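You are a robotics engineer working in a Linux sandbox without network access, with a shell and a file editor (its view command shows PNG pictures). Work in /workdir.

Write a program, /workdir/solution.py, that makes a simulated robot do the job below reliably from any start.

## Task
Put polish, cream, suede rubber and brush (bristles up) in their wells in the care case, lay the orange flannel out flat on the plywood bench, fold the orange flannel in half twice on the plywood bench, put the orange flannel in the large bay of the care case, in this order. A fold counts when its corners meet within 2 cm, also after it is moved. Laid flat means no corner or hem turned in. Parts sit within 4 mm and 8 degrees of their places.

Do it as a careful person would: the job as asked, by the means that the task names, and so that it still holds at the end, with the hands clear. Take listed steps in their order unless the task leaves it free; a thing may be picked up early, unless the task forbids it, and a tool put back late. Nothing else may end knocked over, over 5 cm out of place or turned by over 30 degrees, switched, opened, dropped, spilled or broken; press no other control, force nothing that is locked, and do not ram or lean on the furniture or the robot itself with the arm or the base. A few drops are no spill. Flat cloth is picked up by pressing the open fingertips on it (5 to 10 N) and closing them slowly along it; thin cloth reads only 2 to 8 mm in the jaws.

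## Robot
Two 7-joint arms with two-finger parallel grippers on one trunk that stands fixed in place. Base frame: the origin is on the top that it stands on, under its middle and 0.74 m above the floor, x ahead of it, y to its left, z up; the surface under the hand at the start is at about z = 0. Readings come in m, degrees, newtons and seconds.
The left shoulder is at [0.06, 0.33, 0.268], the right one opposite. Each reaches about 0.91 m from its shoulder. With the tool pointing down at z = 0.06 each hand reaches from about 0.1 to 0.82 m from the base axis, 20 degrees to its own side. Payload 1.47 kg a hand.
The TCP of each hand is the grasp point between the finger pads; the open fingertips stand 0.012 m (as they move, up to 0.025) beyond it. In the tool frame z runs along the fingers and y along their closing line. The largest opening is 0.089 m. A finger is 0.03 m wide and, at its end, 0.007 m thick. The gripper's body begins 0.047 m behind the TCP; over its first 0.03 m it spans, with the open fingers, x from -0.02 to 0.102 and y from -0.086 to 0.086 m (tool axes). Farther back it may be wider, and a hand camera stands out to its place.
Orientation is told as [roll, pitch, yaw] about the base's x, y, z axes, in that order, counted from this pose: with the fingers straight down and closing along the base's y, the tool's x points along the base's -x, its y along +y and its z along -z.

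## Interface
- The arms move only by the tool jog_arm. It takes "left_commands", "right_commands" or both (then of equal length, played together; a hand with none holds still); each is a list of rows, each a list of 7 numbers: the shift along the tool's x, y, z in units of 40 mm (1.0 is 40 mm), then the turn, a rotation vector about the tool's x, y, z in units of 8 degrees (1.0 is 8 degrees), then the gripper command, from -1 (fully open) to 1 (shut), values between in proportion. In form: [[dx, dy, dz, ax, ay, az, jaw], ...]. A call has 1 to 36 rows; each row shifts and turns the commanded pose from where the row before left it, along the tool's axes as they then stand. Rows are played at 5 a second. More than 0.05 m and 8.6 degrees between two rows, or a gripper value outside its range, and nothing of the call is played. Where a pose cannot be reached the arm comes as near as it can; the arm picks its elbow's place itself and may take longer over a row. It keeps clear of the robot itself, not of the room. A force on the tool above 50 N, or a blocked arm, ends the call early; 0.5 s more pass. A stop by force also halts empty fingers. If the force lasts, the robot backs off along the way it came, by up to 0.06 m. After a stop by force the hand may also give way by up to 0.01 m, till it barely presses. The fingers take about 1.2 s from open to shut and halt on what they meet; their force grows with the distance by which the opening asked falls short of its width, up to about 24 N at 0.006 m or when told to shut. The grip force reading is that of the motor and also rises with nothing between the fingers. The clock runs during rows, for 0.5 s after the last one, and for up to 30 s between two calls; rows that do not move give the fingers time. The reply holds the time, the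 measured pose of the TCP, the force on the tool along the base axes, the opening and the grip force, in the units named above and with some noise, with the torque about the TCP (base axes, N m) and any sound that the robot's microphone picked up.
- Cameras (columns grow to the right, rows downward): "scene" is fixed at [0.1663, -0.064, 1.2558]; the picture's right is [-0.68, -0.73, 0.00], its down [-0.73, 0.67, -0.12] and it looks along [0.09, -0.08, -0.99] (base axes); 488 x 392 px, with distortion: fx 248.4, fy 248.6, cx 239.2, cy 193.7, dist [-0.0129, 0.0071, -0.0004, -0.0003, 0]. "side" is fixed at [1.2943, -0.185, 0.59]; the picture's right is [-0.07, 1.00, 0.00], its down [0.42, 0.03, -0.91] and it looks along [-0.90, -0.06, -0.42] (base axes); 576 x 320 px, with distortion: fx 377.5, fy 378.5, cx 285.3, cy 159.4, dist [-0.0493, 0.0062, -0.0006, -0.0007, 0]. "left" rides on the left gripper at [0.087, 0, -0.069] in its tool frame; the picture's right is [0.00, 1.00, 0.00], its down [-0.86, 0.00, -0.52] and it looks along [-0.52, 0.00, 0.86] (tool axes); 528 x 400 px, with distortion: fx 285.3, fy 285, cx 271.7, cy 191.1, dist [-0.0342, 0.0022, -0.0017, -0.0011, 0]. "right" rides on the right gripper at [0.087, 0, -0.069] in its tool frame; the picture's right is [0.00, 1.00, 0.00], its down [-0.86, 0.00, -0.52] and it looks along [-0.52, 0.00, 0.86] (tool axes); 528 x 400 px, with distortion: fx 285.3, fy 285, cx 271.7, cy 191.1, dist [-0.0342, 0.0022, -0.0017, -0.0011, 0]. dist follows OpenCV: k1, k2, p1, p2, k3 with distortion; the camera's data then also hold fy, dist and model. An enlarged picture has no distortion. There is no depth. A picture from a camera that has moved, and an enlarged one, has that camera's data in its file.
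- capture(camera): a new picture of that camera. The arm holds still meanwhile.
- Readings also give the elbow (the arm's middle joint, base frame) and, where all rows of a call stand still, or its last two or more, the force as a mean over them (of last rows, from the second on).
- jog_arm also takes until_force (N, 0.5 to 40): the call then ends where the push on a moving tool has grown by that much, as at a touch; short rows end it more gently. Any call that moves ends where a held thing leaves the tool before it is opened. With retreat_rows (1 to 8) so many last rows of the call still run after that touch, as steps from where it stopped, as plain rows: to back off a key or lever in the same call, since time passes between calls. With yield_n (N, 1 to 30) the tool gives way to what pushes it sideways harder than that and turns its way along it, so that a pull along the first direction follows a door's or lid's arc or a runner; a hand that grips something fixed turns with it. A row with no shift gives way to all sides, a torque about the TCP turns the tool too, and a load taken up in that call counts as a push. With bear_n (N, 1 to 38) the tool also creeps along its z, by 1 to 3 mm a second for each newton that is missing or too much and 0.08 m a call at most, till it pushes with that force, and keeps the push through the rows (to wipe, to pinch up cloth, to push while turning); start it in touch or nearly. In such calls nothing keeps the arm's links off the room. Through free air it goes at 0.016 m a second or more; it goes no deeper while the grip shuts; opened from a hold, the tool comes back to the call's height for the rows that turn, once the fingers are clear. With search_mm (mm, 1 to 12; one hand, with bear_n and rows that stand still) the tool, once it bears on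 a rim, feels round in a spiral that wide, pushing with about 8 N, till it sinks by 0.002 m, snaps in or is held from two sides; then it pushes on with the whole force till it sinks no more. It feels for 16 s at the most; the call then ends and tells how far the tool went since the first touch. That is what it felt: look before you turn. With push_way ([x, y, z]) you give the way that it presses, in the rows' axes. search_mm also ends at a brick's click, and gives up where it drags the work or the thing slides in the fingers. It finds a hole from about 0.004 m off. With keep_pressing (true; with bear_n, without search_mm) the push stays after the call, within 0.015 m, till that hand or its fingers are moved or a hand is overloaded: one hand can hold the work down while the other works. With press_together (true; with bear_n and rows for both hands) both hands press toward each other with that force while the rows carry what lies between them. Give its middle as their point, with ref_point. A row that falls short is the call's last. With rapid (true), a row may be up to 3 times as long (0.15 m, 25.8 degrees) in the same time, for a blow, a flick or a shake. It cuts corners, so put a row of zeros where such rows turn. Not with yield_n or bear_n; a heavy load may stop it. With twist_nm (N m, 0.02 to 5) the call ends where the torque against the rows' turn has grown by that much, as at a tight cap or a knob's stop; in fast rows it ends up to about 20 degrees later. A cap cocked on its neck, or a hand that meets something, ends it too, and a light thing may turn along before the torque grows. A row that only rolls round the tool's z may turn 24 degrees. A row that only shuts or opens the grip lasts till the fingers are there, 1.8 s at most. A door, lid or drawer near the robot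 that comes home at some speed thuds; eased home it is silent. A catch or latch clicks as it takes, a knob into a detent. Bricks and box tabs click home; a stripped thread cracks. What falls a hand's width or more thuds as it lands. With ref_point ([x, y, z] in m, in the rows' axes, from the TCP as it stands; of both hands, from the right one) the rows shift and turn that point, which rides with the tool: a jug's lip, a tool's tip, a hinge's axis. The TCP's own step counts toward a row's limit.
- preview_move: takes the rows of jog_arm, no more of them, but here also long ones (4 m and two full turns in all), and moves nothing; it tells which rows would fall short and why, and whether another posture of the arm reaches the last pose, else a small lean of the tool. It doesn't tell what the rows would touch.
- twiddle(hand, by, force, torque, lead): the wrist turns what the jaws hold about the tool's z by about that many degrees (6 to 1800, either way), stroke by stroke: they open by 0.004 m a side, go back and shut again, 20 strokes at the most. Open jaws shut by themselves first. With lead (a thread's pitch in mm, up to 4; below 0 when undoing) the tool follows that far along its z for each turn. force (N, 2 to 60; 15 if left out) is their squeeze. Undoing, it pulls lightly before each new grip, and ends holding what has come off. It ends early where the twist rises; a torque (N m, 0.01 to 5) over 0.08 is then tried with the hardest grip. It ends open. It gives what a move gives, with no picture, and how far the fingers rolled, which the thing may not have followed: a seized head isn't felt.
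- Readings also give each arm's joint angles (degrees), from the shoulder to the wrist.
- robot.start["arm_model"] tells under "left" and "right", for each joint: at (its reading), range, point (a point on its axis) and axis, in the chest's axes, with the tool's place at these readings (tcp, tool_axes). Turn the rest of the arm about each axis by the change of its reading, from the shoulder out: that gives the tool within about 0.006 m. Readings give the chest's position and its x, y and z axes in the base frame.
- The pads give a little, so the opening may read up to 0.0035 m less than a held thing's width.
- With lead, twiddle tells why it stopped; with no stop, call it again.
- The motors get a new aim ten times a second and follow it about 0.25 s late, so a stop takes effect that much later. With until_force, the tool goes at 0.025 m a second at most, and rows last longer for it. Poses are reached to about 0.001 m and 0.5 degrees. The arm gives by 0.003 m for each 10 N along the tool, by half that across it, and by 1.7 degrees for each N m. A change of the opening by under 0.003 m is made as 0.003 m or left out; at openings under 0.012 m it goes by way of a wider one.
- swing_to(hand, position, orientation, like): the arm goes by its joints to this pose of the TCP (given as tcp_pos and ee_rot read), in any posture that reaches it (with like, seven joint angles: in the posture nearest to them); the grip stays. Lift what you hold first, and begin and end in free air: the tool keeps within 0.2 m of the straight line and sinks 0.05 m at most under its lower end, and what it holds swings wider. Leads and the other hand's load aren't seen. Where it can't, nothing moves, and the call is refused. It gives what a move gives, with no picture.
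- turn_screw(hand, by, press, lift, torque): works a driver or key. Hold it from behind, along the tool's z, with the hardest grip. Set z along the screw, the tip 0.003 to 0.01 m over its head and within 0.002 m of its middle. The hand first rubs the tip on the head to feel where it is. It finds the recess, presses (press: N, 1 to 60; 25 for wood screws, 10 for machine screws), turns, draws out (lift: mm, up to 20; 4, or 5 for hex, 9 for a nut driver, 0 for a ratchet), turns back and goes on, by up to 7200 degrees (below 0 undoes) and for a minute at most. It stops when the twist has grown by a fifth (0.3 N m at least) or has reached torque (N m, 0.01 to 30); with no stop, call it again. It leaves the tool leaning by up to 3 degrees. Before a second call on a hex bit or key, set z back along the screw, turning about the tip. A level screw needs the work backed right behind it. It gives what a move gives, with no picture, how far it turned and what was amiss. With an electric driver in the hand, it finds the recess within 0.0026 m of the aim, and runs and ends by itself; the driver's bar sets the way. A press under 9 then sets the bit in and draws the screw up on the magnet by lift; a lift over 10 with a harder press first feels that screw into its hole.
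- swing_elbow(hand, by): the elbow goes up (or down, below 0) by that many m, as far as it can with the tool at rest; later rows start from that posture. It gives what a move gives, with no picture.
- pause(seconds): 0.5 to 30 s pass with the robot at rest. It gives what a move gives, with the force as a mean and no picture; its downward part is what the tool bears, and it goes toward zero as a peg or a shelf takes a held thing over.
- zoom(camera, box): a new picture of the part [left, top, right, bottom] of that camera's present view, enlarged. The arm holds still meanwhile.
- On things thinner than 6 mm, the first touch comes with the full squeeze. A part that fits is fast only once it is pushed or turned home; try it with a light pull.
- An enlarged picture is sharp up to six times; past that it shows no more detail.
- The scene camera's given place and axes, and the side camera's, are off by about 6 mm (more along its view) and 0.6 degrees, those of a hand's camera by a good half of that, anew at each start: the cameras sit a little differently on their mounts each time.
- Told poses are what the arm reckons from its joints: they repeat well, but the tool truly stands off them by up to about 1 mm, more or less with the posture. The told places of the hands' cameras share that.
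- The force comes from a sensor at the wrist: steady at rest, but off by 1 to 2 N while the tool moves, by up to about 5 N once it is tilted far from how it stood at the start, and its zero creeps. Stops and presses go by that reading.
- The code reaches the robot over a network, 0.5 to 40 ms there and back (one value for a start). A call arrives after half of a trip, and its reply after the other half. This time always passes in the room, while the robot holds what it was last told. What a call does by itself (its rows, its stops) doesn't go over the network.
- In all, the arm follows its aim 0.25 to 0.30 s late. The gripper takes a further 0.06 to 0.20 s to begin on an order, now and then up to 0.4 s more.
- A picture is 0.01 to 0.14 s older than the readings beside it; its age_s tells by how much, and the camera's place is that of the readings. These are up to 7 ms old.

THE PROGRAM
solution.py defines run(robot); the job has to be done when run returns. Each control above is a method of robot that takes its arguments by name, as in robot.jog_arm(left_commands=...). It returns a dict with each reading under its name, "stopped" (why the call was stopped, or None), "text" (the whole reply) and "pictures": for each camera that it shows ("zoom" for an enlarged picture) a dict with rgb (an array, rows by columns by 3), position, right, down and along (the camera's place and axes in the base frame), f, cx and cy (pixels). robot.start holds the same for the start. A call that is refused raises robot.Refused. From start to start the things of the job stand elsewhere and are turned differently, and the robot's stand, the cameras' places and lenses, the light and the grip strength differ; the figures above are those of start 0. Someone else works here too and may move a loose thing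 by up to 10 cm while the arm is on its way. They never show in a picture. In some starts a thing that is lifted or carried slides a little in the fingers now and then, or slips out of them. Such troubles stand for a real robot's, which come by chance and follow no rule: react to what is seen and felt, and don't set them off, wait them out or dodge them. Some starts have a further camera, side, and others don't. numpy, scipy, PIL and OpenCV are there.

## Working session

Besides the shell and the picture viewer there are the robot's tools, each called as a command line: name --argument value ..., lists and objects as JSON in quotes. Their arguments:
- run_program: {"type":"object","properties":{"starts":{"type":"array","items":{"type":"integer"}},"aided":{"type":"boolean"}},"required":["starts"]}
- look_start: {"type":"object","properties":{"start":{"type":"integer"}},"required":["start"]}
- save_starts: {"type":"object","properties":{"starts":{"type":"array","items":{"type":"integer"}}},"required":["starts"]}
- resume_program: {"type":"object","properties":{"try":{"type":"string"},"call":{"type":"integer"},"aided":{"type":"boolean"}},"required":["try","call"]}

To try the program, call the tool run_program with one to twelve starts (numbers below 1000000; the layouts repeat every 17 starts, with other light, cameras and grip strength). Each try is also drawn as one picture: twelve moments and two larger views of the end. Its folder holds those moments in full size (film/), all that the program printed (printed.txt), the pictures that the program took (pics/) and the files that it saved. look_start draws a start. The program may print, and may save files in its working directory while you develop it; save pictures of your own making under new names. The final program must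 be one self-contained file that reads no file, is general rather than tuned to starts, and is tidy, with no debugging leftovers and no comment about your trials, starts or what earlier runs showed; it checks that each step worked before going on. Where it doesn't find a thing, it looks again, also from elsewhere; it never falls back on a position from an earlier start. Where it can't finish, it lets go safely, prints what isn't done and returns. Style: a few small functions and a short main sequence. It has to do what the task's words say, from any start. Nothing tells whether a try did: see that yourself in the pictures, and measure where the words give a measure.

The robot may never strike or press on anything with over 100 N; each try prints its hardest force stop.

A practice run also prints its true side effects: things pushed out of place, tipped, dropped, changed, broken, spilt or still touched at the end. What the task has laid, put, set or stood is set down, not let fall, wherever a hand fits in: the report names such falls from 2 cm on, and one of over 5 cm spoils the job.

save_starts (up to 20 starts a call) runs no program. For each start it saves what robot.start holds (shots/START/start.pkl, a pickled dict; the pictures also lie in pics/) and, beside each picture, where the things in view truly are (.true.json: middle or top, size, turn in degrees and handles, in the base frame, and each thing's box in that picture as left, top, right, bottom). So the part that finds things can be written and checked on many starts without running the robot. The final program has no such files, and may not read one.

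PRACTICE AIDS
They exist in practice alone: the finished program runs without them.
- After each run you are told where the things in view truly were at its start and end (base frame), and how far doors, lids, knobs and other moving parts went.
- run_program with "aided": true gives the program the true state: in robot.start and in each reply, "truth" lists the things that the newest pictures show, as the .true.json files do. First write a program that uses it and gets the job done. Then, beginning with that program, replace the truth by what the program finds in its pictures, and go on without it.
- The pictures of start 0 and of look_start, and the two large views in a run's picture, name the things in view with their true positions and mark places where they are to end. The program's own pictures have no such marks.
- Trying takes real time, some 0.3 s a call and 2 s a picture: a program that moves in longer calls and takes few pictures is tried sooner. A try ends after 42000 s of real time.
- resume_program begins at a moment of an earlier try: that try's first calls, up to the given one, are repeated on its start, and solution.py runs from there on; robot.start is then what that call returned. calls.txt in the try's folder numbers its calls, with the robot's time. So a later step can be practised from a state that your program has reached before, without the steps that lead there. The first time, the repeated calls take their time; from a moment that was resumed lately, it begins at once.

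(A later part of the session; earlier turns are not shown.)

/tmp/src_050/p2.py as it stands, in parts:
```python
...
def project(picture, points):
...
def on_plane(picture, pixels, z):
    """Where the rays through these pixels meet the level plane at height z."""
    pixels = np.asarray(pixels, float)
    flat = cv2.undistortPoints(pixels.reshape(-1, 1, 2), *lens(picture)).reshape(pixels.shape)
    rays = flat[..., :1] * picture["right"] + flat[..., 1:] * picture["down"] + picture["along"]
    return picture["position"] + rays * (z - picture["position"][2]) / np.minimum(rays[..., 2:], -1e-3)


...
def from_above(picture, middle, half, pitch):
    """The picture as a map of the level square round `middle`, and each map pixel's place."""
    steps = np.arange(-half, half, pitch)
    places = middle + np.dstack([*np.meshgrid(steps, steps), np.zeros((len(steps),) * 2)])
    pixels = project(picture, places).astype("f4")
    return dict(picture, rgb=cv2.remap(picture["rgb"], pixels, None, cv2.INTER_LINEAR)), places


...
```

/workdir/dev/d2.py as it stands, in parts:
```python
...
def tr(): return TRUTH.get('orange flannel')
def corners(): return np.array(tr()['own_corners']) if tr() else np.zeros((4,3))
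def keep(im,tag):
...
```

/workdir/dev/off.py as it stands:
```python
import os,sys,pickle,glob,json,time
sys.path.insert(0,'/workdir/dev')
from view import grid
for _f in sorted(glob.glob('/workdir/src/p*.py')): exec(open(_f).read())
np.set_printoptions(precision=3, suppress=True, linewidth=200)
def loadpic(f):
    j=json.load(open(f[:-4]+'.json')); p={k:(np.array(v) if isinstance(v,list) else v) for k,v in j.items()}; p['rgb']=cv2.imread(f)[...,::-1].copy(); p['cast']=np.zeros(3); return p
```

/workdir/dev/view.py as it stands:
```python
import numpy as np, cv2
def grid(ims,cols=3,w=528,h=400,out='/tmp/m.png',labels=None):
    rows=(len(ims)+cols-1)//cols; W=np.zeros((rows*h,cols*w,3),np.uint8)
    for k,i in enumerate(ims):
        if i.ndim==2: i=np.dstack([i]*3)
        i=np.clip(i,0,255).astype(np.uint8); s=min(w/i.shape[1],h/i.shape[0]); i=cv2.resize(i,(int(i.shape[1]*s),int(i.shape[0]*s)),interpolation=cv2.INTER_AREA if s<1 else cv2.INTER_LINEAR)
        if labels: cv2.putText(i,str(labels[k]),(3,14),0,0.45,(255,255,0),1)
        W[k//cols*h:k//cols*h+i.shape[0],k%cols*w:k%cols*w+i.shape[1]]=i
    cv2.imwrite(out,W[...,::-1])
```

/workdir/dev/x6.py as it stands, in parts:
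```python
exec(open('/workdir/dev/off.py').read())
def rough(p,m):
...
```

run_program --starts '[0,1,2,4,5,7,11,12,13,14,15,16]' --aided true

```text
start 0: the program ran to its end; ended at 475 s after 351 calls; force stops 0; side effects: none; picture: runs/051_start0/film.png
truly, at the start (base frame, m): red polish tin middle [0.272, -0.315, 0.025], turned 90.0 degrees; blue cream jar middle [0.285, 0.074, 0.02], turned -176.0 degrees; shoe brush middle [0.247, -0.17, 0.028], turned 169.0 degrees; grey suede rubber middle [0.292, -0.058, 0.024], turned -130.0 degrees; orange flannel middle [0.347, 0.228, 0.019], its own corners [[0.432, 0.246, 0.001], [0.34, 0.307, 0.001], [0.243, 0.209, 0.011], [0.421, 0.149, 0.005]], 28% lying open; plywood bench top [0.202, -0.21, 0.0], turned 90.0 degrees; large bay of the care case top [0.442, -0.233, 0.017], turned 90.0 degrees; wooden care case middle [0.442, -0.16, 0.027], turned 90.0 degrees; care kit board middle [0.387, -0.16, 0.006], turned 90.0 degrees
truly, at the end (base frame, m): red polish tin middle [0.502, -0.092, 0.03], turned 99.0 degrees; blue cream jar middle [0.501, -0.025, 0.038], turned 148.0 degrees; shoe brush middle [0.433, -0.06, 0.033], turned 90.0 degrees; grey suede rubber middle [0.371, -0.061, 0.029], turned -90.0 degrees; orange flannel middle [0.357, 0.23, 0.013], its own corners [[0.414, 0.387, 0.001], [0.354, 0.144, 0.036], [0.409, 0.198, 0.005], [0.384, 0.169, 0.015]], 29% lying open; plywood bench top [0.202, -0.21, 0.0], turned 90.0 degrees; large bay of the care case top [0.442, -0.232, 0.017], turned 90.0 degrees; near waist margin middle [0.22, 0.726, 0.186], turned to 75.9 degrees (shut 0.0, open 80.0); far heel margin middle [0.158, 0.673, 0.186], turned to 74.5 degrees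 (shut 0.0, open 80.0); near ball margin middle [0.226, 0.779, 0.187], turned to 77.9 degrees (shut 0.0, open 80.0); far ball margin middle [0.15, 0.779, 0.186], turned to 76.6 degrees (shut 0.0, open 80.0)
truly, parts that move: near waist margin turns from 0 (shut) to 80 (open) degrees: 75.9 at the start, 75.9 to 75.9 on the way, 75.9 at the end; far heel margin turns from 0 (shut) to 80 (open) degrees: 74.5 at the start, 74.5 to 74.5 on the way, 74.5 at the end; near ball margin turns from 0 (shut) to 80 (open) degrees: 77.9 at the start, 77.9 to 77.9 on the way, 77.9 at the end; far waist margin turns from 0 (shut) to 80 (open) degrees: 74.1 at the start, 74.1 to 74.1 on the way, 74.1 at the end; far ball margin turns from 0 (shut) to 80 (open) degrees: 76.6 at the start, 76.6 to 76.6 on the way, 76.6 at the end

start 1: the program ran to its end; ended at 437 s after 332 calls; force stops 0; side effects: none; picture: runs/051_start1/film.png
truly, at the start (base frame, m): red polish tin middle [0.222, -0.365, 0.025], turned 90.0 degrees; blue cream jar middle [0.134, -0.107, 0.021], turned 119.0 degrees; shoe brush middle [0.153, -0.213, 0.026], turned 161.0 degrees; grey suede rubber middle [0.153, 0.005, 0.012], turned 36.0 degrees; orange flannel middle [0.257, 0.154, 0.018], its own corners [[0.348, 0.184, 0.013], [0.241, 0.222, 0.001], [0.165, 0.089, 0.001], [0.339, 0.09, 0.002]], 26% lying open; plywood bench top [0.152, -0.26, 0.0], turned 90.0 degrees; large bay of the care case top [0.392, -0.282, 0.017], turned 90.0 degrees; wooden care case middle [0.392, -0.21, 0.027], turned 90.0 degrees; care kit board middle [0.337, -0.21, 0.006], turned 90.0 degrees
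truly, at the end (base frame, m): red polish tin middle [0.452, -0.142, 0.03], turned 142.0 degrees; blue cream jar middle [0.452, -0.077, 0.038], turned 113.0 degrees; shoe brush middle [0.384, -0.11, 0.033], turned -90.0 degrees; grey suede rubber middle [0.321, -0.11, 0.029], turned 91.0 degrees; orange flannel middle [0.35, 0.199, 0.009], its own corners [[0.441, 0.204, 0.001], [0.301, 0.085, 0.004], [0.424, 0.127, 0.018], [0.418, 0.332, 0.004]], 46% lying open; plywood bench top [0.152, -0.26, 0.0], turned 90.0 degrees; large bay of the care case top [0.392, -0.283, 0.017], turned 90.0 degrees; near heel margin middle [0.166, 0.623, 0.186], turned to 77.1 degrees (shut 0.0, open 80.0); near waist margin middle [0.17, 0.676, 0.186], turned to 75.9 degrees (shut 0.0, open 80.0); far heel margin middle [0.108, 0.623, 0.186], turned to 74.5 degrees (shut 0.0, open 80.0); near ball margin middle [0.176, 0.729, 0.187], turned to 77.9 degrees (shut 0.0, open 80.0); far waist margin middle [0.104, 0.676, 0.186], turned to 74.1 degrees (shut 0.0, open 80.0); far ball margin middle [0.1, 0.729, 0.186], turned to 76.6 degrees (shut 0.0, open 80.0)
truly, parts that move: near heel margin turns from 0 (shut) to 80 (open) degrees: 77.1 at the start, 77.1 to 77.1 on the way, 77.1 at the end; near waist margin turns from 0 (shut) to 80 (open) degrees: 75.9 at the start, 75.9 to 75.9 on the way, 75.9 at the end; far heel margin turns from 0 (shut) to 80 (open) degrees: 74.5 at the start, 74.5 to 74.5 on the way, 74.5 at the end; near ball margin turns from 0 (shut) to 80 (open) degrees: 77.9 at the start, 77.9 to 77.9 on the way, 77.9 at the end; far waist margin turns from 0 (shut) to 80 (open) degrees: 74.1 at the start, 74.1 to 74.1 on the way, 74.1 at the end; far ball margin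 turns from 0 (shut) to 80 (open) degrees: 76.6 at the start, 76.6 to 76.6 on the way, 76.6 at the end

start 2: the program ran to its end; ended at 517 s after 363 calls; force stops 0; side effects: none; picture: runs/051_start2/film.png
truly, at the start (base frame, m): red polish tin middle [0.222, -0.315, 0.025], turned 90.0 degrees; blue cream jar middle [0.214, 0.078, 0.021], turned -174.0 degrees; shoe brush middle [0.222, -0.195, 0.028], turned 90.0 degrees; grey suede rubber middle [0.129, -0.071, 0.012], turned 142.0 degrees; orange flannel middle [0.283, 0.155, 0.016], its own corners [[0.351, 0.185, 0.001], [0.253, 0.227, 0.002], [0.185, 0.129, 0.01], [0.363, 0.089, 0.006]], 30% lying open; plywood bench top [0.152, -0.21, 0.0], turned 90.0 degrees; large bay of the care case top [0.392, -0.233, 0.017], turned 90.0 degrees; wooden care case middle [0.392, -0.16, 0.027], turned 90.0 degrees; care kit board middle [0.337, -0.16, 0.006], turned 90.0 degrees
truly, at the end (base frame, m): red polish tin middle [0.454, -0.093, 0.03], turned 104.0 degrees; blue cream jar middle [0.453, -0.026, 0.038], turned 42.0 degrees; shoe brush middle [0.385, -0.061, 0.033], turned 90.0 degrees; grey suede rubber middle [0.323, -0.06, 0.029], turned 90.0 degrees; orange flannel middle [0.354, 0.285, 0.012], its own corners [[0.322, 0.261, 0.001], [0.369, 0.372, 0.004], [0.477, 0.259, 0.001], [0.379, 0.192, 0.001]], 37% lying open; plywood bench top [0.152, -0.21, 0.0], turned 90.0 degrees; large bay of the care case top [0.393, -0.233, 0.017], turned 90.0 degrees

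start 4: the program ran to its end; ended at 499 s after 354 calls; force stops 0; side effects: none; picture: runs/051_start4/film.png
truly, at the start (base frame, m): red polish tin middle [0.222, -0.315, 0.025], turned 90.0 degrees; blue cream jar middle [0.148, 0.053, 0.021], turned -117.0 degrees; shoe brush middle [0.222, -0.195, 0.028], turned 90.0 degrees; grey suede rubber middle [0.155, -0.044, 0.021], turned 163.0 degrees; orange flannel middle [0.32, 0.152, 0.016], its own corners [[0.392, 0.196, 0.001], [0.285, 0.228, 0.002], [0.223, 0.127, 0.023], [0.443, 0.113, 0.003]], 33% lying open; plywood bench top [0.152, -0.21, 0.0], turned 90.0 degrees; large bay of the care case top [0.392, -0.232, 0.017], turned 90.0 degrees; wooden care case middle [0.392, -0.16, 0.027], turned 90.0 degrees; care kit board middle [0.337, -0.16, 0.006], turned 90.0 degrees
truly, at the end (base frame, m): red polish tin middle [0.453, -0.091, 0.03], turned 101.0 degrees; blue cream jar middle [0.452, -0.026, 0.038], turned -124.0 degrees; shoe brush middle [0.383, -0.06, 0.033], turned 90.0 degrees; grey suede rubber middle [0.322, -0.06, 0.029], turned -90.0 degrees; orange flannel middle [0.346, 0.178, 0.011], its own corners [[0.323, 0.097, 0.001], [0.355, 0.167, 0.002], [0.389, 0.369, 0.001], [0.395, 0.127, 0.001]], 35% lying open; plywood bench top [0.152, -0.21, 0.0], turned 90.0 degrees; large bay of the care case top [0.392, -0.233, 0.017], turned 90.0 degrees; near heel margin middle [0.166, 0.673, 0.186], turned to 77.1 degrees (shut 0.0, open 80.0); near waist margin middle [0.17, 0.726, 0.186], turned to 75.9 degrees (shut 0.0, open 80.0); far heel margin middle [0.108, 0.673, 0.186], turned to 74.5 degrees (shut 0.0, open 80.0); near ball margin middle [0.176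, 0.779, 0.187], turned to 77.9 degrees (shut 0.0, open 80.0); far waist margin middle [0.104, 0.726, 0.186], turned to 74.1 degrees (shut 0.0, open 80.0); far ball margin middle [0.1, 0.779, 0.186], turned to 76.6 degrees (shut 0.0, open 80.0)
truly, parts that move: near heel margin turns from 0 (shut) to 80 (open) degrees: 77.1 at the start, 77.1 to 77.1 on the way, 77.1 at the end; near waist margin turns from 0 (shut) to 80 (open) degrees: 75.9 at the start, 75.9 to 75.9 on the way, 75.9 at the end; far heel margin turns from 0 (shut) to 80 (open) degrees: 74.5 at the start, 74.5 to 74.5 on the way, 74.5 at the end; near ball margin turns from 0 (shut) to 80 (open) degrees: 77.9 at the start, 77.9 to 77.9 on the way, 77.9 at the end; far waist margin turns from 0 (shut) to 80 (open) degrees: 74.1 at the start, 74.1 to 74.1 on the way, 74.1 at the end; far ball margin turns from 0 (shut) to 80 (open) degrees: 76.6 at the start, 76.6 to 76.6 on the way, 76.6 at the end

start 5: the program ran to its end; ended at 351 s after 271 calls; force stops 0; side effects: none; picture: runs/051_start5/film.png
truly, at the start (base frame, m): red polish tin middle [0.222, -0.315, 0.025], turned 90.0 degrees; blue cream jar middle [0.188, -0.003, 0.033], turned -89.0 degrees; shoe brush middle [0.222, -0.195, 0.028], turned 90.0 degrees; grey suede rubber middle [0.152, -0.08, 0.02], turned -146.0 degrees; orange flannel middle [0.249, 0.14, 0.021], its own corners [[0.339, 0.163, 0.001], [0.253, 0.209, 0.002], [0.144, 0.153, 0.001], [0.285, 0.056, 0.004]], 27% lying open; plywood bench top [0.152, -0.21, 0.0], turned 90.0 degrees; large bay of the care case top [0.392, -0.232, 0.017], turned 90.0 degrees; wooden care case middle [0.392, -0.16, 0.027], turned 90.0 degrees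; care kit board middle [0.337, -0.16, 0.006], turned 90.0 degrees
truly, at the end (base frame, m): red polish tin middle [0.382, -0.204, 0.03], turned 157.0 degrees; blue cream jar middle [0.188, -0.003, 0.033], turned -89.0 degrees; shoe brush middle [0.222, -0.195, 0.028], turned 90.0 degrees; grey suede rubber middle [0.152, -0.08, 0.02], turned -146.0 degrees; orange flannel middle [0.249, 0.14, 0.021], its own corners [[0.339, 0.163, 0.001], [0.253, 0.209, 0.002], [0.144, 0.153, 0.001], [0.285, 0.056, 0.004]], 27% lying open; plywood bench top [0.152, -0.21, 0.0], turned 90.0 degrees; large bay of the care case top [0.392, -0.243, 0.017], turned 91.0 degrees; near heel margin middle [0.166, 0.673, 0.186], turned to 77.1 degrees (shut 0.0, open 80.0); near waist margin middle [0.17, 0.726, 0.186], turned to 75.9 degrees (shut 0.0, open 80.0); far heel margin middle [0.108, 0.673, 0.186], turned to 74.5 degrees (shut 0.0, open 80.0); near ball margin middle [0.176, 0.779, 0.187], turned to 77.9 degrees (shut 0.0, open 80.0); far waist margin middle [0.104, 0.726, 0.186], turned to 74.1 degrees (shut 0.0, open 80.0); far ball margin middle [0.1, 0.779, 0.186], turned to 76.6 degrees (shut 0.0, open 80.0)
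truly, parts that move: near heel margin turns from 0 (shut) to 80 (open) degrees: 77.1 at the start, 77.1 to 77.1 on the way, 77.1 at the end; near waist margin turns from 0 (shut) to 80 (open) degrees: 75.9 at the start, 75.9 to 75.9 on the way, 75.9 at the end; far heel margin turns from 0 (shut) to 80 (open) degrees: 74.5 at the start, 74.5 to 74.5 on the way, 74.5 at the end; near ball margin turns from 0 (shut) to 80 (open) degrees: 77.9 at the start, 77.9 to 77.9 on the way, 77.9 at the end; far waist margin turns from 0 (shut) to 80 (open) degrees: 74.1 at the start, 74.1 to 74.1 on the way, 74.1 at the end; far ball margin turns from 0 (shut) to 80 (open) degrees: 76.6 at the start, 76.6 to 76.6 on the way, 76.6 at the end
Not finished: the polish was not found

start 7: the program ran to its end; ended at 500 s after 368 calls; force stops 0; side effects: none; picture: runs/051_start7/film.png
truly, at the start (base frame, m): red polish tin middle [0.272, -0.365, 0.025], turned 90.0 degrees; blue cream jar middle [0.171, -0.126, 0.02], turned -86.0 degrees; shoe brush middle [0.272, -0.245, 0.028], turned 90.0 degrees; grey suede rubber middle [0.237, 0.026, 0.012], turned 2.0 degrees; orange flannel middle [0.413, 0.148, 0.016], its own corners [[0.505, 0.155, 0.012], [0.412, 0.21, 0.001], [0.284, 0.132, 0.005], [0.447, 0.062, 0.001]], 31% lying open; plywood bench top [0.202, -0.26, 0.0], turned 90.0 degrees; large bay of the care case top [0.442, -0.282, 0.017], turned 90.0 degrees; wooden care case middle [0.442, -0.21, 0.027], turned 90.0 degrees; care kit board middle [0.387, -0.21, 0.006], turned 90.0 degrees
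truly, at the end (base frame, m): red polish tin middle [0.502, -0.143, 0.03], turned 92.0 degrees; blue cream jar middle [0.502, -0.076, 0.038], turned -73.0 degrees; shoe brush middle [0.434, -0.111, 0.033], turned 90.0 degrees; grey suede rubber middle [0.372, -0.11, 0.029], turned 90.0 degrees; orange flannel middle [0.34, 0.166, 0.009], its own corners [[0.293, 0.011, 0.013], [0.394, 0.112, 0.001], [0.41, 0.351, 0.001], [0.408, 0.162, 0.001]], 41% lying open; plywood bench top [0.202, -0.26, 0.0], turned 90.0 degrees; large bay of the care case top [0.442, -0.283, 0.017], turned 90.0 degrees

start 11: the program ran to its end; ended at 467 s after 333 calls; force stops 0; side effects: none; picture: runs/051_start11/film.png
truly, at the start (base frame, m): red polish tin middle [0.222, -0.315, 0.025], turned 90.0 degrees; blue cream jar middle [0.13, -0.108, 0.021], turned -84.0 degrees; shoe brush middle [0.222, -0.195, 0.028], turned 90.0 degrees; grey suede rubber middle [0.125, -0.019, 0.012], turned 5.0 degrees; orange flannel middle [0.381, 0.199, 0.017], its own corners [[0.472, 0.214, 0.001], [0.364, 0.272, 0.002], [0.271, 0.184, 0.001], [0.473, 0.125, 0.003]], 32% lying open; plywood bench top [0.152, -0.21, 0.0], turned 90.0 degrees; large bay of the care case top [0.392, -0.232, 0.017], turned 90.0 degrees; wooden care case middle [0.392, -0.16, 0.027], turned 90.0 degrees; care kit board middle [0.337, -0.16, 0.006], turned 90.0 degrees
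truly, at the end (base frame, m): red polish tin middle [0.451, -0.093, 0.03], turned 105.0 degrees; blue cream jar middle [0.451, -0.027, 0.038], turned -62.0 degrees; shoe brush middle [0.385, -0.06, 0.033], turned 90.0 degrees; grey suede rubber middle [0.321, -0.059, 0.029], turned 90.0 degrees; orange flannel middle [0.352, 0.239, 0.012], its own corners [[0.412, 0.197, 0.001], [0.331, 0.106, 0.001], [0.431, 0.206, 0.002], [0.406, 0.368, 0.005]], 36% lying open; plywood bench top [0.152, -0.21, 0.0], turned 90.0 degrees; large bay of the care case top [0.391, -0.232, 0.017], turned 90.0 degrees

start 12: the program ran to its end; ended at 549 s after 359 calls; force stops 0; side effects: none; picture: runs/051_start12/film.png
truly, at the start (base frame, m): red polish tin middle [0.222, -0.315, 0.025], turned 90.0 degrees; blue cream jar middle [0.147, -0.031, 0.026], turned 64.0 degrees; shoe brush middle [0.199, -0.164, 0.028], turned 166.0 degrees; grey suede rubber middle [0.141, 0.04, 0.012], turned 168.0 degrees; orange flannel middle [0.282, 0.147, 0.019], its own corners [[0.37, 0.157, 0.001], [0.267, 0.213, 0.002], [0.181, 0.149, 0.003], [0.359, 0.062, 0.004]], 29% lying open; plywood bench top [0.152, -0.21, 0.0], turned 90.0 degrees; large bay of the care case top [0.392, -0.232, 0.017], turned 90.0 degrees; wooden care case middle [0.392, -0.16, 0.027], turned 90.0 degrees; care kit board middle [0.337, -0.16, 0.006], turned 90.0 degrees
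truly, at the end (base frame, m): red polish tin middle [0.453, -0.093, 0.03], turned 112.0 degrees; blue cream jar middle [0.454, -0.026, 0.038], turned 67.0 degrees; shoe brush middle [0.385, -0.06, 0.033], turned 89.0 degrees; grey suede rubber middle [0.323, -0.06, 0.029], turned 89.0 degrees; orange flannel middle [0.369, 0.229, 0.011], its own corners [[0.41, 0.395, 0.005], [0.353, 0.149, 0.023], [0.413, 0.073, 0.009], [0.397, 0.188, 0.009]], 35% lying open; plywood bench top [0.152, -0.21, 0.0], turned 90.0 degrees; large bay of the care case top [0.391, -0.232, 0.017], turned 89.0 degrees; near heel margin middle [0.166, 0.673, 0.186], turned to 77.1 degrees (shut 0.0, open 80.0); near waist margin middle [0.17, 0.726, 0.186], turned to 75.9 degrees (shut 0.0, open 80.0); far heel margin middle [0.108, 0.673, 0.186], turned to 74.5 degrees (shut 0.0, open 80.0); near ball margin middle [0.176, 0.779, 0.187], turned to 77.9 degrees (shut 0.0, open 80.0); far waist margin middle [0.104, 0.726, 0.186], turned to 74.1 degrees (shut 0.0, open 80.0); far ball margin middle [0.1, 0.779, 0.186], turned to 76.6 degrees (shut 0.0, open 80.0)
truly, parts that move: near heel margin turns from 0 (shut) to 80 (open) degrees: 77.1 at the start, 77.1 to 77.1 on the way, 77.1 at the end; near waist margin turns from 0 (shut) to 80 (open) degrees: 75.9 at the start, 75.9 to 75.9 on the way, 75.9 at the end; far heel margin turns from 0 (shut) to 80 (open) degrees: 74.5 at the start, 74.5 to 74.5 on the way, 74.5 at the end; near ball margin turns from 0 (shut) to 80 (open) degrees: 77.9 at the start, 77.9 to 77.9 on the way, 77.9 at the end; far waist margin turns from 0 (shut) to 80 (open) degrees: 74.1 at the start, 74.1 to 74.1 on the way, 74.1 at the end; far ball margin turns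 from 0 (shut) to 80 (open) degrees: 76.6 at the start, 76.6 to 76.6 on the way, 76.6 at the end

start 13: the program ran to its end; ended at 531 s after 383 calls; force stops 0; side effects: none; picture: runs/051_start13/film.png
truly, at the start (base frame, m): red polish tin middle [0.222, -0.315, 0.025], turned 90.0 degrees; blue cream jar middle [0.169, 0.05, 0.021], turned 166.0 degrees; shoe brush middle [0.152, -0.149, 0.026], turned 6.0 degrees; grey suede rubber middle [0.183, -0.081, 0.024], turned -15.0 degrees; orange flannel middle [0.259, 0.144, 0.019], its own corners [[0.339, 0.167, 0.001], [0.255, 0.222, 0.002], [0.184, 0.15, 0.048], [0.342, 0.073, 0.005]], 24% lying open; plywood bench top [0.152, -0.21, 0.0], turned 90.0 degrees; large bay of the care case top [0.392, -0.232, 0.017], turned 90.0 degrees; wooden care case middle [0.392, -0.16, 0.027], turned 90.0 degrees; care kit board middle [0.337, -0.16, 0.006], turned 90.0 degrees
truly, at the end (base frame, m): red polish tin middle [0.452, -0.093, 0.03], turned 106.0 degrees; blue cream jar middle [0.452, -0.027, 0.038], turned 161.0 degrees; shoe brush middle [0.384, -0.061, 0.033], turned 90.0 degrees; grey suede rubber middle [0.323, -0.06, 0.029], turned -90.0 degrees; orange flannel middle [0.357, 0.222, 0.012], its own corners [[0.437, 0.166, 0.012], [0.38, 0.045, 0.002], [0.36, 0.242, 0.002], [0.415, 0.351, 0.015]], 43% lying open; plywood bench top [0.152, -0.21, 0.0], turned 90.0 degrees; large bay of the care case top [0.392, -0.233, 0.017], turned 90.0 degrees; near heel margin middle [0.166, 0.673, 0.186], turned to 77.1 degrees (shut 0.0, open 80.0); near waist margin middle [0.17, 0.726, 0.186], turned to 75.9 degrees (shut 0.0, open 80.0); far heel margin middle [0.108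, 0.673, 0.186], turned to 74.5 degrees (shut 0.0, open 80.0); near ball margin middle [0.176, 0.779, 0.187], turned to 77.9 degrees (shut 0.0, open 80.0); far waist margin middle [0.104, 0.726, 0.186], turned to 74.1 degrees (shut 0.0, open 80.0); far ball margin middle [0.1, 0.779, 0.186], turned to 76.6 degrees (shut 0.0, open 80.0)
truly, parts that move: near heel margin turns from 0 (shut) to 80 (open) degrees: 77.1 at the start, 77.1 to 77.1 on the way, 77.1 at the end; near waist margin turns from 0 (shut) to 80 (open) degrees: 75.9 at the start, 75.9 to 75.9 on the way, 75.9 at the end; far heel margin turns from 0 (shut) to 80 (open) degrees: 74.5 at the start, 74.5 to 74.5 on the way, 74.5 at the end; near ball margin turns from 0 (shut) to 80 (open) degrees: 77.9 at the start, 77.9 to 77.9 on the way, 77.9 at the end; far waist margin turns from 0 (shut) to 80 (open) degrees: 74.1 at the start, 74.1 to 74.1 on the way, 74.1 at the end; far ball margin turns from 0 (shut) to 80 (open) degrees: 76.6 at the start, 76.6 to 76.6 on the way, 76.6 at the end

start 14: the program ran to its end; ended at 43 s after 38 calls; force stops 0; side effects: none; picture: runs/051_start14/film.png
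truly, at the start (base frame, m): red polish tin middle [0.222, -0.315, 0.025], turned 90.0 degrees; blue cream jar middle [0.195, -0.019, 0.033], turned 33.0 degrees; shoe brush middle [0.218, -0.147, 0.028], turned -133.0 degrees; grey suede rubber middle [0.24, 0.075, 0.012], turned 168.0 degrees; orange flannel middle [0.263, 0.203, 0.019], its own corners [[0.348, 0.229, 0.006], [0.242, 0.277, 0.002], [0.155, 0.143, 0.001], [0.361, 0.15, 0.003]], 30% lying open; plywood bench top [0.152, -0.21, 0.0], turned 90.0 degrees; large bay of the care case top [0.392, -0.232, 0.017], turned 90.0 degrees; wooden care case middle [0.392, -0.16, 0.027], turned 90.0 degrees; care kit board middle [0.337, -0.16, 0.006], turned 90.0 degrees
truly, at the end (base frame, m): red polish tin middle [0.222, -0.315, 0.025], turned 90.0 degrees; blue cream jar middle [0.195, -0.019, 0.033], turned 33.0 degrees; shoe brush middle [0.218, -0.147, 0.028], turned -133.0 degrees; grey suede rubber middle [0.24, 0.075, 0.012], turned 168.0 degrees; orange flannel middle [0.263, 0.203, 0.019], its own corners [[0.348, 0.229, 0.006], [0.242, 0.277, 0.002], [0.155, 0.143, 0.001], [0.361, 0.15, 0.003]], 30% lying open; plywood bench top [0.152, -0.21, 0.0], turned 90.0 degrees; large bay of the care case top [0.392, -0.232, 0.017], turned 90.0 degrees
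Not finished: the empty wells were not found

start 15: the program ran to its end; ended at 500 s after 366 calls; force stops 0; side effects: none; picture: runs/051_start15/film.png
truly, at the start (base frame, m): red polish tin middle [0.222, -0.315, 0.025], turned 90.0 degrees; blue cream jar middle [0.176, 0.072, 0.021], turned 153.0 degrees; shoe brush middle [0.222, -0.195, 0.028], turned 90.0 degrees; grey suede rubber middle [0.158, -0.056, 0.021], turned -136.0 degrees; orange flannel middle [0.287, 0.219, 0.02], its own corners [[0.368, 0.234, 0.005], [0.283, 0.296, 0.002], [0.268, 0.214, 0.044], [0.347, 0.147, 0.004]], 22% lying open; plywood bench top [0.152, -0.21, 0.0], turned 90.0 degrees; large bay of the care case top [0.392, -0.232, 0.017], turned 90.0 degrees; wooden care case middle [0.392, -0.16, 0.027], turned 90.0 degrees; care kit board middle [0.337, -0.16, 0.006], turned 90.0 degrees
truly, at the end (base frame, m): red polish tin middle [0.449, -0.093, 0.03], turned 144.0 degrees; blue cream jar middle [0.449, -0.026, 0.038], turned 160.0 degrees; shoe brush middle [0.381, -0.06, 0.033], turned 89.0 degrees; grey suede rubber middle [0.318, -0.059, 0.029], turned -90.0 degrees; orange flannel middle [0.392, 0.268, 0.012], its own corners [[0.396, 0.266, 0.001], [0.41, 0.117, 0.001], [0.383, 0.2, 0.018], [0.424, 0.369, 0.045]], 37% lying open; plywood bench top [0.152, -0.21, 0.0], turned 90.0 degrees; large bay of the care case top [0.389, -0.232, 0.017], turned 90.0 degrees

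start 16: the program ran to its end; ended at 502 s after 379 calls; force stops 0; side effects: none; picture: runs/051_start16/film.png
truly, at the start (base frame, m): red polish tin middle [0.272, -0.315, 0.025], turned 90.0 degrees; blue cream jar middle [0.192, -0.046, 0.021], turned 63.0 degrees; shoe brush middle [0.214, -0.169, 0.028], turned 13.0 degrees; grey suede rubber middle [0.33, 0.073, 0.012], turned 91.0 degrees; orange flannel middle [0.306, 0.239, 0.021], its own corners [[0.382, 0.26, 0.001], [0.273, 0.29, 0.002], [0.244, 0.266, 0.025], [0.394, 0.145, 0.003]], 23% lying open; plywood bench top [0.202, -0.21, 0.0], turned 90.0 degrees; large bay of the care case top [0.442, -0.232, 0.017], turned 90.0 degrees; wooden care case middle [0.442, -0.16, 0.027], turned 90.0 degrees; care kit board middle [0.387, -0.16, 0.006], turned 90.0 degrees
truly, at the end (base frame, m): red polish tin middle [0.503, -0.093, 0.03], turned 95.0 degrees; blue cream jar middle [0.503, -0.027, 0.038], turned 63.0 degrees; shoe brush middle [0.435, -0.06, 0.033], turned 90.0 degrees; grey suede rubber middle [0.372, -0.06, 0.029], turned 90.0 degrees; orange flannel middle [0.352, 0.246, 0.013], its own corners [[0.449, 0.171, 0.001], [0.329, 0.112, 0.001], [0.351, 0.21, 0.004], [0.413, 0.399, 0.005]], 41% lying open; plywood bench top [0.202, -0.21, 0.0], turned 90.0 degrees; large bay of the care case top [0.442, -0.233, 0.017], turned 90.0 degrees
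```

```bash
cd /workdir; for s in 0 1 2 4 7 11 12 13 15 16; do echo "== $s"; sed -n '/^site/,$p' runs/051_start$s/log.txt | grep -v -E '^site|hang \[|span|SHORT|POSTURE' | sed 's/np.float64//g; s/, /,/g; s/ dent.*open / /; s/ g \[.*//' | cut -c1-110 | tr '\n' ' ' | sed 's/  */ /g'; echo; done
```

```text
== 0
#0 f t260 [208,175] 0.28 true tips {0: (146,20),1: (-69,12),2: (-27,7),3: (155,0)} press {'l': (4.5,5.1,1),'r': (1.8,5.8,0)} pinched {'l': 0.0024,'r': 0.0024} bench direct True #1 f t336 [298,253] 0.83 press {'l': (1.5,4.5,0)} pinched {'l': 0.0024} #3 k t371 [287,141] 0.31 d0 {3: (242,13)} #4 k t390 [300,157] 0.35 d180 {} #6 k t408 [305,156] 0.32 d0 {1: (215,4),2: (291,6)} #8 k t426 [270,115] 0.28 d90 {} #9 k t445 [321,127] 0.31 d270 {3: (197,15)} #11 k t465 [272,123] 0.28 d90 {} END t475 open 0.29 
== 1
#0 f t292 [226,157] 0.26 true tips {2: (15,2),3: (162,1)} no plan {'left': 6,'right': 10} direct False #1 f t296 [226,157] 0.26 press {'l': (1.1,6.3,0)} pinched {'l': 0.0023} #3 k t333 [249,194] 0.34 d0 {0: (246,10)} #4 k t352 [353,141] 0.38 d180 {1: (359,1)} #6 k t372 [252,250] 0.47 d0 {0: (261,0)} no travel t 372.0 {} no travel t 380.2 {'right': [0.42,-0.04,0.29,-80.0,47.27,8.34]} no travel t 380.2 {'right': [0.49,-0.01,0.29,-60.0,41.57,24.0]} no travel t 380.2 {'right': [0.25,0.13,0.29,-160.0,11.97,-32.89]} #8 k t385 [441,217] 0.16 d90 {1: (263,36)} #9 k t405 [280,213] 0.49 d270 {0: (267,1)} #11 k t425 [326,188] 0.46 d90 {} END t437 open 0.46 
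== 2
#0 f t294 [204,178] 0.30 true tips {2: (-27,17),3: (149,7)} press {'l': (4.1,5.2,0),'r': (5.8,6.6,12)} again {'r': 0.034} {'l': 0.0028,'r': 0.0} press {'r': (5.2,5.7,12)} pinched {'l': 0.0028,'r': 0.0021} bench direct True #1 f t368 [209,208] 0.31 press {'l': (2.2,6.8,0)} pinched {'l': 0.0028} #3 k t409 [206,175] 0.28 d0 {2: (178,1),3: (209,1)} #4 k t428 [285,102] 0.24 d180 {0: (271,3)} #6 k t447 [249,128] 0.26 d0 {1: (49,69),2: (173,18)} #8 k t466 [225,217] 0.35 d90 {2: (186,10),3: (257,13)} #9 k t486 [269,156] 0.30 d270 {0: (203,5),3: (263,7)} #11 k t505 [259,183] 0.35 d90 {2: (189,2)} END t517 open 0.37 
== 4
#0 f t299 [194,187] 0.33 true tips {1: (-57,8),2: (-18,19),3: (176,1)} press {'l': (3.7,4.5,0),'r': (1.3,7.1,0)} pinched {'l': 0.0036,'r': 0.002} bench direct True #1 f t359 [212,175] 0.29 press {'l': (2.8,7.3,0)} pinched {'l': 0.0016} #3 k t393 [282,141] 0.33 d0 {0: (267,1)} #4 k t412 [310,199] 0.42 d180 {0: (357,0),1: (277,11),2: (26,8)} #6 k t431 [369,154] 0.40 d0 {0: (356,2)} #8 k t450 [314,140] 0.37 d90 {2: (27,24)} #9 k t468 [308,117] 0.29 d270 {0: (310,1),1: (282,40),3: (212,23)} #11 k t487 [336,144] 0.36 d90 {2: (24,10)} END t498 open 0.35 
== 7
#0 f t346 [240,178] 0.31 true tips {0: (134,16),2: (-30,9)} #1 f t346 [240,178] 0.31 press {'l': (1.1,7.5,0)} pinched {'l': 0.0023} #3 k t387 [342,129] 0.33 d0 {0: (361,0),3: (202,6)} #4 k t406 [342,130] 0.36 d180 {3: (186,20)} #6 k t427 [278,152] 0.32 d0 {0: (298,1),2: (36,36),3: (225,7)} #8 k t448 [354,159] 0.42 d90 {0: (390,6),1: (239,24),3: (210,4)} #9 k t468 [293,147] 0.29 d270 {0: (302,0)} #11 k t488 [348,167] 0.41 d90 {3: (207,1)} END t500 open 0.41 
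== 11
#0 f t255 [207,180] 0.32 true tips {0: (157,15),1: (-61,9),2: (-29,3),3: (159,0)} press {'l': (3.7,7.0,0),'r': (1.1,7.1,0)} again {'l': 0.0351} {'l': 0.0,'r': 0.002} press {'l': (3.6,4.9,0)} again {'l': 0.0336} {'l': 0.0,'r': 0.002} press {'l': (3.8,6.0,0)} MISHAP #1 f t322 [205,182] 0.33 press {'l': (1.3,7.9,0)} pinched {'l': 0.0023} #3 k t360 [263,193] 0.35 d0 {0: (239,43),1: (264,1)} #4 k t379 [349,175] 0.46 d180 {1: (368,1),3: (30,27)} #6 k t397 [270,204] 0.40 d0 {1: (276,0)} #8 k t416 [287,160] 0.33 d90 {0: (218,18)} #9 k t436 [278,197] 0.42 d270 {0: (192,1),3: (34,37)} #11 k t457 [299,161] 0.35 d90 {1: (317,25),2: (220,27)} END t467 open 0.36 
== 12
#0 f t300 [199,176] 0.29 true tips {0: (144,10),1: (-58,22),2: (-46,9),3: (154,1)} no travel t 315.9 {'left': [0.21,0.13,0.1,269.31,-0.0,0.0],'right': [0.33,0.08,0.1,-160.63,-0.0,0.0]} no travel t 323.8 {'left': [0.21,0.13,0.1,269.31,-0.0,0.0],'right': [0.33,0.08,0.1,19.37,0.0,-0.0]} no travel t 331.8 {'left': [0.21,0.13,0.1,269.31,-0.0,0.0],'right': [0.32,0.08,0.11,19.37,-3.98,11.32]} press {'l': (5.1,4.8,0),'r': (4.0,7.8,12)} pinched {'l': 0.0029,'r': 0.0024} bench direct True #1 f t399 [296,252] 0.81 press {'l': (1.1,5.9,0)} pinched {'l': 0.0029} #3 k t441 [258,151] 0.30 d0 {} #4 k t460 [285,149] 0.34 d180 {} #6 k t479 [267,135] 0.28 d0 {2: (259,20)} #8 k t498 [321,135] 0.33 d90 {0: (25,22),2: (338,14)} #9 k t517 [350,118] 0.30 d270 {0: (28,31),2: (347,13)} #11 k t538 [319,141] 0.34 d90 {0: (24,21),2: (339,17)} END t549 open 0.35 
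== 13
#0 f t328 [198,167] 0.24 true tips {0: (153,18),1: (-63,13),2: (-53,7),3: (160,0)} no travel t 343.9 {'left': [0.2,0.13,0.1,261.82,-0.0,0.0],'right': [0.31,0.09,0.1,24.88,0.0,-0.0]} no travel t 351.5 {'left': [0.2,0.13,0.1,261.82,-0.0,0.0],'right': [0.31,0.09,0.1,-155.12,-0.0,0.0]} no travel t 360.2 {'left': [0.2,0.13,0.1,81.82,0.0,-0.0],'right': [0.31,0.09,0.1,24.88,0.0,-0.0]} no travel t 372.0 {'left': [0.2,0.13,0.1,261.82,-0.0,0.0],'right': [0.31,0.09,0.11,24.88,-5.05,10.89]} no travel t 379.6 {'left': [0.2,0.13,0.1,261.82,-0.0,0.0],'right': [0.31,0.09,0.11,-155.12,-5.05,10.89]} no plan {'left': 6,'right': 10} direct False #1 f t383 [199,167] 0.24 press {'l': (1.1,5.1,0)} pinched {'l': 0.002} #3 k t424 [318,121] 0.32 d0 {0: (201,16),1: (299,2)} #4 k t444 [266,219] 0.41 top-low [[-31,48,10],[27,2,6]] d180 {} #6 k t463 [308,192] 0.41 d0 {1: (317,3)} #8 k t480 [330,138] 0.36 d90 {0: (234,19),1: (347,6)} #9 k t502 [293,170] 0.40 d270 {1: (296,6)} #11 k t520 [342,171] 0.43 d90 {0: (239,7),1: (361,0)} END t531 open 0.43 
== 15
#0 f t348 [191,161] 0.22 true tips {0: (136,21),3: (-175,16)} #1 f t350 [191,162] 0.22 press {'l': (2.7,5.6,0)} pinched {'l': 0.0023} #3 k t391 [273,158] 0.34 d0 {0: (253,11),1: (226,4)} #4 k t412 [256,168] 0.34 d180 {1: (264,1)} #6 k t430 [285,122] 0.31 d0 {0: (264,0)} #8 k t450 [340,163] 0.37 d90 {1: (319,10),2: (226,5),3: (15,36)} #9 k t470 [292,149] 0.33 d270 {1: (299,1)} #11 k t488 [322,182] 0.36 d90 {1: (302,4),3: (8,9)} END t500 open 0.37 
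== 16
#0 f t313 [194,161] 0.23 true tips {0: (175,18),2: (-50,15),3: (151,1)} no travel t 321.8 {'left': [0.27,0.25,0.11,84.62,11.95,-1.13],'right': [0.37,0.17,0.1,-164.42,-0.0,0.0]} no travel t 333.2 {'left': [0.27,0.25,0.11,264.62,11.95,-1.13],'right': [0.37,0.17,0.1,15.58,0.0,-0.0]} no travel t 340.2 {'left': [0.27,0.25,0.11,264.62,11.95,-1.13],'right': [0.37,0.17,0.1,-164.42,-0.0,0.0]} no travel t 349.3 {'left': [0.27,0.25,0.11,84.62,11.95,-1.13],'right': [0.36,0.17,0.11,-164.42,-3.22,11.56]} no travel t 360.7 {'left': [0.27,0.25,0.11,264.62,11.95,-1.13],'right': [0.36,0.17,0.11,15.58,-3.22,11.56]} no plan {'left': 6,'right': 10} direct False #1 f t364 [193,162] 0.23 press {'l': (1.0,6.2,0)} pinched {'l': 0.0025} #3 k t397 [246,210] 0.37 d0 {} #4 k t416 [289,228] 0.51 d180 {1: (355,0)} #6 k t434 [246,199] 0.34 d0 {} #8 k t452 [333,172] 0.39 d90 {0: (245,3),3: (26,24)} #9 k t472 [264,203] 0.41 d270 {0: (223,1)} #11 k t492 [295,201] 0.40 d90 {0: (255,1),1: (312,1)} END t502 open 0.41 
```

```bash
cd /workdir; cut -c1-170 runs/051_start5/log.txt | head -30; echo; cut -c1-200 runs/051_start14/log.txt; ls runs/051_start14/pics | head -40; cat src/p3.py | sed -n 1,125p
```

```text
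measure_part t=60 ('polish', ([0.222, -0.315, 0.024], 0, [0.3, -0.3, -0.5, 0]))
measure_part t=72 ('cream', ([0.188, -0.003, 0.033], 0, [0.2, -0.2, 0.0, 0]))
measure_part t=83 ('rubber', ([0.153, -0.08, 0.019], 16, [0.8, -0.3, -1.3, 17]))
measure_part t=95 ('brush', ([0.223, -0.195, 0.028], 0, [0.6, 0.2, 0.0, 0]))
approach t=102 left [0.22, -0.31, 0.05, 249.9, -24.42, 8.94] [263. -26.   3.] of 20
still_there t=102 True
pick t=107 (True, 0.0541)
  STOP t 108.8 stopped in row 6 (left hand): the held thing left the tool; the commanded pose is now the measured o jog_arm {} [[68.1, 29.4, 0.8, 104.8, 33.4, 29.4, 113.7
  release at [ 0.2221 -0.3146  0.0657] [ 0.8 -0.4  1. ] 0.0
measure_part t=145 ('polish', ([0.256, -0.322, 0.024], 0, [0.1, -0.4, -0.5, 0]))
approach t=156 left [0.25, -0.32, 0.05, 225.05, -9.91, 9.89] [180.  -0.  14.] of 20
still_there t=156 True
pick t=161 (True, 0.0541)
  STOP t 163.9 stopped in row 9 (left hand): the held thing left the tool; the commanded pose is now the measured o jog_arm {} [[57.2, 36.9, 2.2, 86.3, 13.3, 58.7, 76.9],
  release at [ 0.3408 -0.2212  0.104 ] [ 0.1  0.  -0.1] 0.0
  no outline polish 1
  no outline polish 2
measure_part t=178 ('polish', None)
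measure_part t=193 ('polish', ([0.35, -0.296, 0.046], 89, [16.5, 1.6, 2.1, 90]))
approach t=199 right [0.35, -0.3, 0.07, -174.01, 0.0, -0.0] [-92.   0.  -0.] of 4
still_there t=199 True
pick t=204 (True, 0.0515)
  release at [ 0.3514 -0.296   0.0416] [-0.1  0.1  0.9] 0.0
  no outline polish 3
  no outline polish 4
  no outline polish 5
  no outline polish 6
  no outline polish 7
measure_part t=264 ('polish', None)
  no outline polish 8

END t43 open 0.30 g [80, 116] z [6, 2, 1, 3]
000_left.json
000_left.png
000_right.json
000_right.png
000_scene.json
000_scene.png
000_side.json
000_side.png
003_left.json
003_left.png
006_zoom.json
006_zoom.png
008_zoom.json
008_zoom.png
010_zoom.json
010_zoom.png
015_zoom.json
015_zoom.png
017_zoom.json
017_zoom.png
019_zoom.json
019_zoom.png
022_zoom.json
022_zoom.png
026_zoom.json
026_zoom.png
029_zoom.json
029_zoom.png
031_zoom.json
031_zoom.png
034_zoom.json
034_zoom.png
038_zoom.json
038_zoom.png
041_zoom.json
041_zoom.png
043_zoom.json
043_zoom.png
# ---------------------------------------------------------------- the case

BOARD_TOP, CASE_FLOOR, INSERT_TOP = 0.012, 0.017, 0.027
INSERT_COLOUR = np.array([-0.26, 0.08])
INSERT_SIZE = np.array([0.196, 0.138])
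# Places in the case's own frame: from the insert's middle, y away from the large bay.
WELLS = {"polish": [0.060, -0.032], "cream": [0.060, 0.034], "rubber": [-0.0705, 0], "brush": [-0.008, 0]}
BAY = [0, -0.173]
SEARCH_SPOTS = np.array([[.36, -.1, 0], [.2, 0, 0], [.3, -.3, 0], [.35, .2, 0], [.2, -.15, 0], [.48, -.2, 0],
                         [.35, -.48, 0], [.4, .36, 0], [.1, .12, 0], [.1, -.14, 0]])


def in_case(case, xy, z):
    """A point of the case, which is given as (x, y, yaw), in the base frame."""
    return [case[0], case[1], z] + turn(case[2] * UP) @ [xy[0], xy[1], 0]


def is_green(colour):
    return ndimage.binary_opening((colour[0] < -0.09) & (colour[1] > -0.08) & (colour[1] < 0.3), iterations=2)


def insert_in(picture, middle, half=0.15, pitch=0.0005):
    """The largest green patch round a point: its mask, and the map's colours and places."""
    plan, places = from_above(picture, np.r_[middle[:2], INSERT_TOP], half, pitch)
    colour = colours(plan)
    green = blobs(is_green(colour), 0.003 / pitch**2)
    return green[0] if green else np.zeros(colour[0].shape, bool), colour, places


def wells_in(picture, case):
    """The pixel of each empty well's middle, at half its depth."""
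    green, colour, places = insert_in(picture, case)
    floors = blobs(ndimage.binary_fill_holes(green) & (colour[0] > 0.03), 3000)
    middles = [places[floor].mean(0) for floor in floors]
    return {name: project(picture, middle) for name, xy in WELLS.items() for middle in middles
            if norm(middle - in_case(case, xy, INSERT_TOP)) < 0.012}


def case_near(arms, guess, hands):
    """Measures the case's (x, y, yaw) from straight above its insert; None if it is not there."""
    for _ in range(3):
        picture = next(views(arms, np.r_[guess[:2], INSERT_TOP], 0.26, 0.13, hands, slants=(0,)), None)
        green, _, places = insert_in(picture, guess) if picture else (np.zeros(1), 0, 0)
        if not green.any():
            return None
        case, size = rectangle(places[border(green)])
        if norm(case[:2] - guess[:2]) < 0.02 and np.abs(size - INSERT_SIZE).max() < 0.012:
            return case
        guess = case
    return None


def find_case(arms, guess=None, hands=SIDE):
    """Measures the case where it was last seen, or else looks for it all over the bench."""
    case = None if guess is None else case_near(arms, guess, hands)
    for spot in np.r_[SEARCH_SPOTS, SEARCH_SPOTS[:4]]:
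        for picture in itertools.islice(views(arms, spot, 0.3), int(case is None)):
            green, _, places = insert_in(picture, spot, 0.3, 0.002)
            case = case_near(arms, places[green].mean(0), hands) if green.any() else None
    if case is None:
        raise Unfinished("the care case was not found")
    return case


def case_still_at(picture, case):
    """Whether a close picture shows the green insert where it was measured."""
    plan, places = from_above(picture, np.r_[case[:2], INSERT_TOP], 0.2, 0.002)
    local = ((places - in_case(case, [0, 0], 0)) @ turn(case[2] * UP))[is_green(colours(plan)), :2]
    local = local[(np.abs(local) < INSERT_SIZE / 2 + 0.025).all(1)]
    astray = (np.abs(local) > INSERT_SIZE / 2 + 0.004).any(1)
    for name, xy in WELLS.items():
        astray |= (np.abs(local - xy) < SIZES[name][1::-1] / 2 - 0.009).all(1)
    return len(local) > 600 and astray.mean() < 0.015


def mount_error(sightings):
    """The camera's error on its mount that makes its sightings of the wells agree, or None."""
    depth = (CASE_FLOOR + INSERT_TOP) / 2

    def misfit(error):
        places = [np.array([on_plane(remounted(picture, error), wells[name], depth)
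                            for picture, wells in sightings if name in wells]) for name in WELLS]
        spread = np.concatenate([seen - seen.mean(0) for seen in places if len(seen)])
        return np.r_[spread.ravel() / 0.0003, error[:3] / 0.003, error[3:] / 0.3]

    if min(len(wells) for _, wells in sightings) < 3:
        return None
    fit = least_squares(misfit, np.zeros(6), x_scale=[0.001] * 3 + [0.1] * 3)
    return fit.x if np.abs(fit.fun).max() < 5 else None


def calibrate(arms, hand, case):
    """Learns a hand camera's colour cast and mounting error from views of the empty wells."""
    for _ in range(3):
        middle, sightings = np.r_[case[:2], INSERT_TOP], []
        for yaw, height, slant, aside in ((30, 0.24, 18, 0.05), (110, 0.2, 0, 0), (205, 0.24, 12, 0.05)):
            aim = middle + aside * heading((yaw + 90) * SIDE[hand])
            arms.travel({hand: view_pose(aim, yaw * SIDE[hand], height, slant)})
            picture = arms.picture(hand, middle, 0.15)
            sightings.append((picture, wells_in(picture, case)))
        error = mount_error(sightings)
        if error is not None:
            green, colour, _ = insert_in(picture, case)
            arms.cast[hand] = np.r_[np.median(colour[:2, green], 1) - INSERT_COLOUR, 0]
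            arms.mount[hand] = error
            return
        case = find_case(arms, case)
    raise Unfinished("the empty wells were not found")


# ---------------------------------------------------------------- seeing the parts

SIZES = {"polish": np.array([0.054, 0.054, 0.025]), "cream": np.array([0.040, 0.040, 0.042]),
         "rubber": np.array([0.050, 0.032, 0.024]), "brush": np.array([0.114, 0.034, 0.032])}
LIDS = {"polish": (0.0255, 0.0, 0.012), "cream": (0.020, 0.0115, 0.0115)}  # radius, least and most depth seen
BLOCKS = {"rubber": ([0, 0, 0], [0.0430, 0.0250, 0.0185]), "brush": ([0, 0, 0.0105], [0.0973, 0.0224, 0.008])}
ROUNDING = 0.003  # of the blocks' edges
STANCES = {"polish": [[0, 0, 0]], "cream": [[0, 0, 0], [0, 90, 0]],
           "rubber": [[0, 0, 0], [90, 0, 0], [0, 90, 0]], "brush": [[0, 0, 0], [90, 0, 0], [-90, 0, 0]]}
CORNERS = np.array(list(itertools.product((-0.5, 0.5), repeat=3)))
RING = heading(np.arange(0, 360, 7.5))
COMPASS = RING[::2, :2]


def part_mask(name, picture):
```

```bash
cd /workdir; cat > /tmp/k.py <<'E'
exec(open('/workdir/dev/off.py').read())
ims=[]
for s in sys.argv[1:]:
  for f in sorted(glob.glob('/workdir/runs/051_start%s/top_*.pkl'%s)):
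    p,t,m=pickle.load(open(f,'rb'))
    C=np.array(t['own_corners'])
    mid=m+[0,-0.02*('k.' in f),0]
    half=0.2;n=120
    plan,pl=from_above(p,mid,half,half/n); im=plan['rgb'].copy(); px=lambda q:tuple(((q-pl[0,0])[:2]/(half/n)).round().astype(int).tolist())
    for i,k in enumerate(on_plane(p,project(p,C),0.002)): cv2.circle(im,px(k),3,(0,255,255),1); cv2.putText(im,'%d'%i,tuple(np.add(px(k),(4,-4)).tolist()),0,0.4,(0,255,255),1)
    cv2.putText(im,s+' '+f[-7:-5],(30,15),0,0.5,(255,255,255),1)
    ims.append(im[:,25:215])
grid(ims,8,190,240)
E
python /tmp/k.py 0 2 4 11 16; grep 'hang \[' runs/051_start{0,11,16}/log.txt | sed 's/, /,/g' | cut -d: -f2
```

```text
    hang [[1,-2,-2],[-4,-3,-23],[3,8,-31],[0,-2,-25]]
    hang [[0,3,-1],[6,1,-23],[-8,0,-30],[-1,0,-25]]
    hang [[1,-2,-1],[-1,-3,-23],[5,5,-30],[2,2,-25]]
    hang [[2,1,-1],[2,-5,-23],[0,6,-30],[0,0,-25]]
    hang [[-2,-1,-1],[-2,5,-23],[1,-5,-30],[-1,-1,-25]]
    hang [[2,1,-1],[2,-3,-23],[-3,7,-29],[-1,1,-25]]
    hang [[-1,-5,-25],[-1,6,-35],[0,0,-24],[-1,-1,-2]]
    hang [[4,4,-25],[-2,-5,-35],[0,0,-24],[1,1,-2]]
    hang [[0,-4,-24],[-5,8,-35],[0,2,-24],[-1,-1,-2]]
    hang [[5,-2,-24],[-6,0,-35],[-1,0,-24],[2,0,-1]]
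    hang [[-5,3,-24],[5,4,-35],[-1,1,-24],[-1,1,-2]]
    hang [[2,-3,-25],[-6,1,-35],[4,-2,-24],[1,0,-2]]
    hang [[0,-6,-25],[0,7,-34],[-1,-1,-23],[1,-3,-1]]
    hang [[3,6,-25],[-1,-5,-34],[2,1,-23],[0,3,-1]]
    hang [[0,-5,-25],[0,7,-34],[0,2,-23],[1,-3,-1]]
    hang [[6,0,-25],[-6,1,-34],[0,-1,-23],[3,1,-1]]
    hang [[-6,-1,-25],[6,2,-34],[1,1,-23],[-3,-1,-1]]
    hang [[6,1,-25],[-6,3,-34],[1,-2,-23],[3,1,-1]]
```

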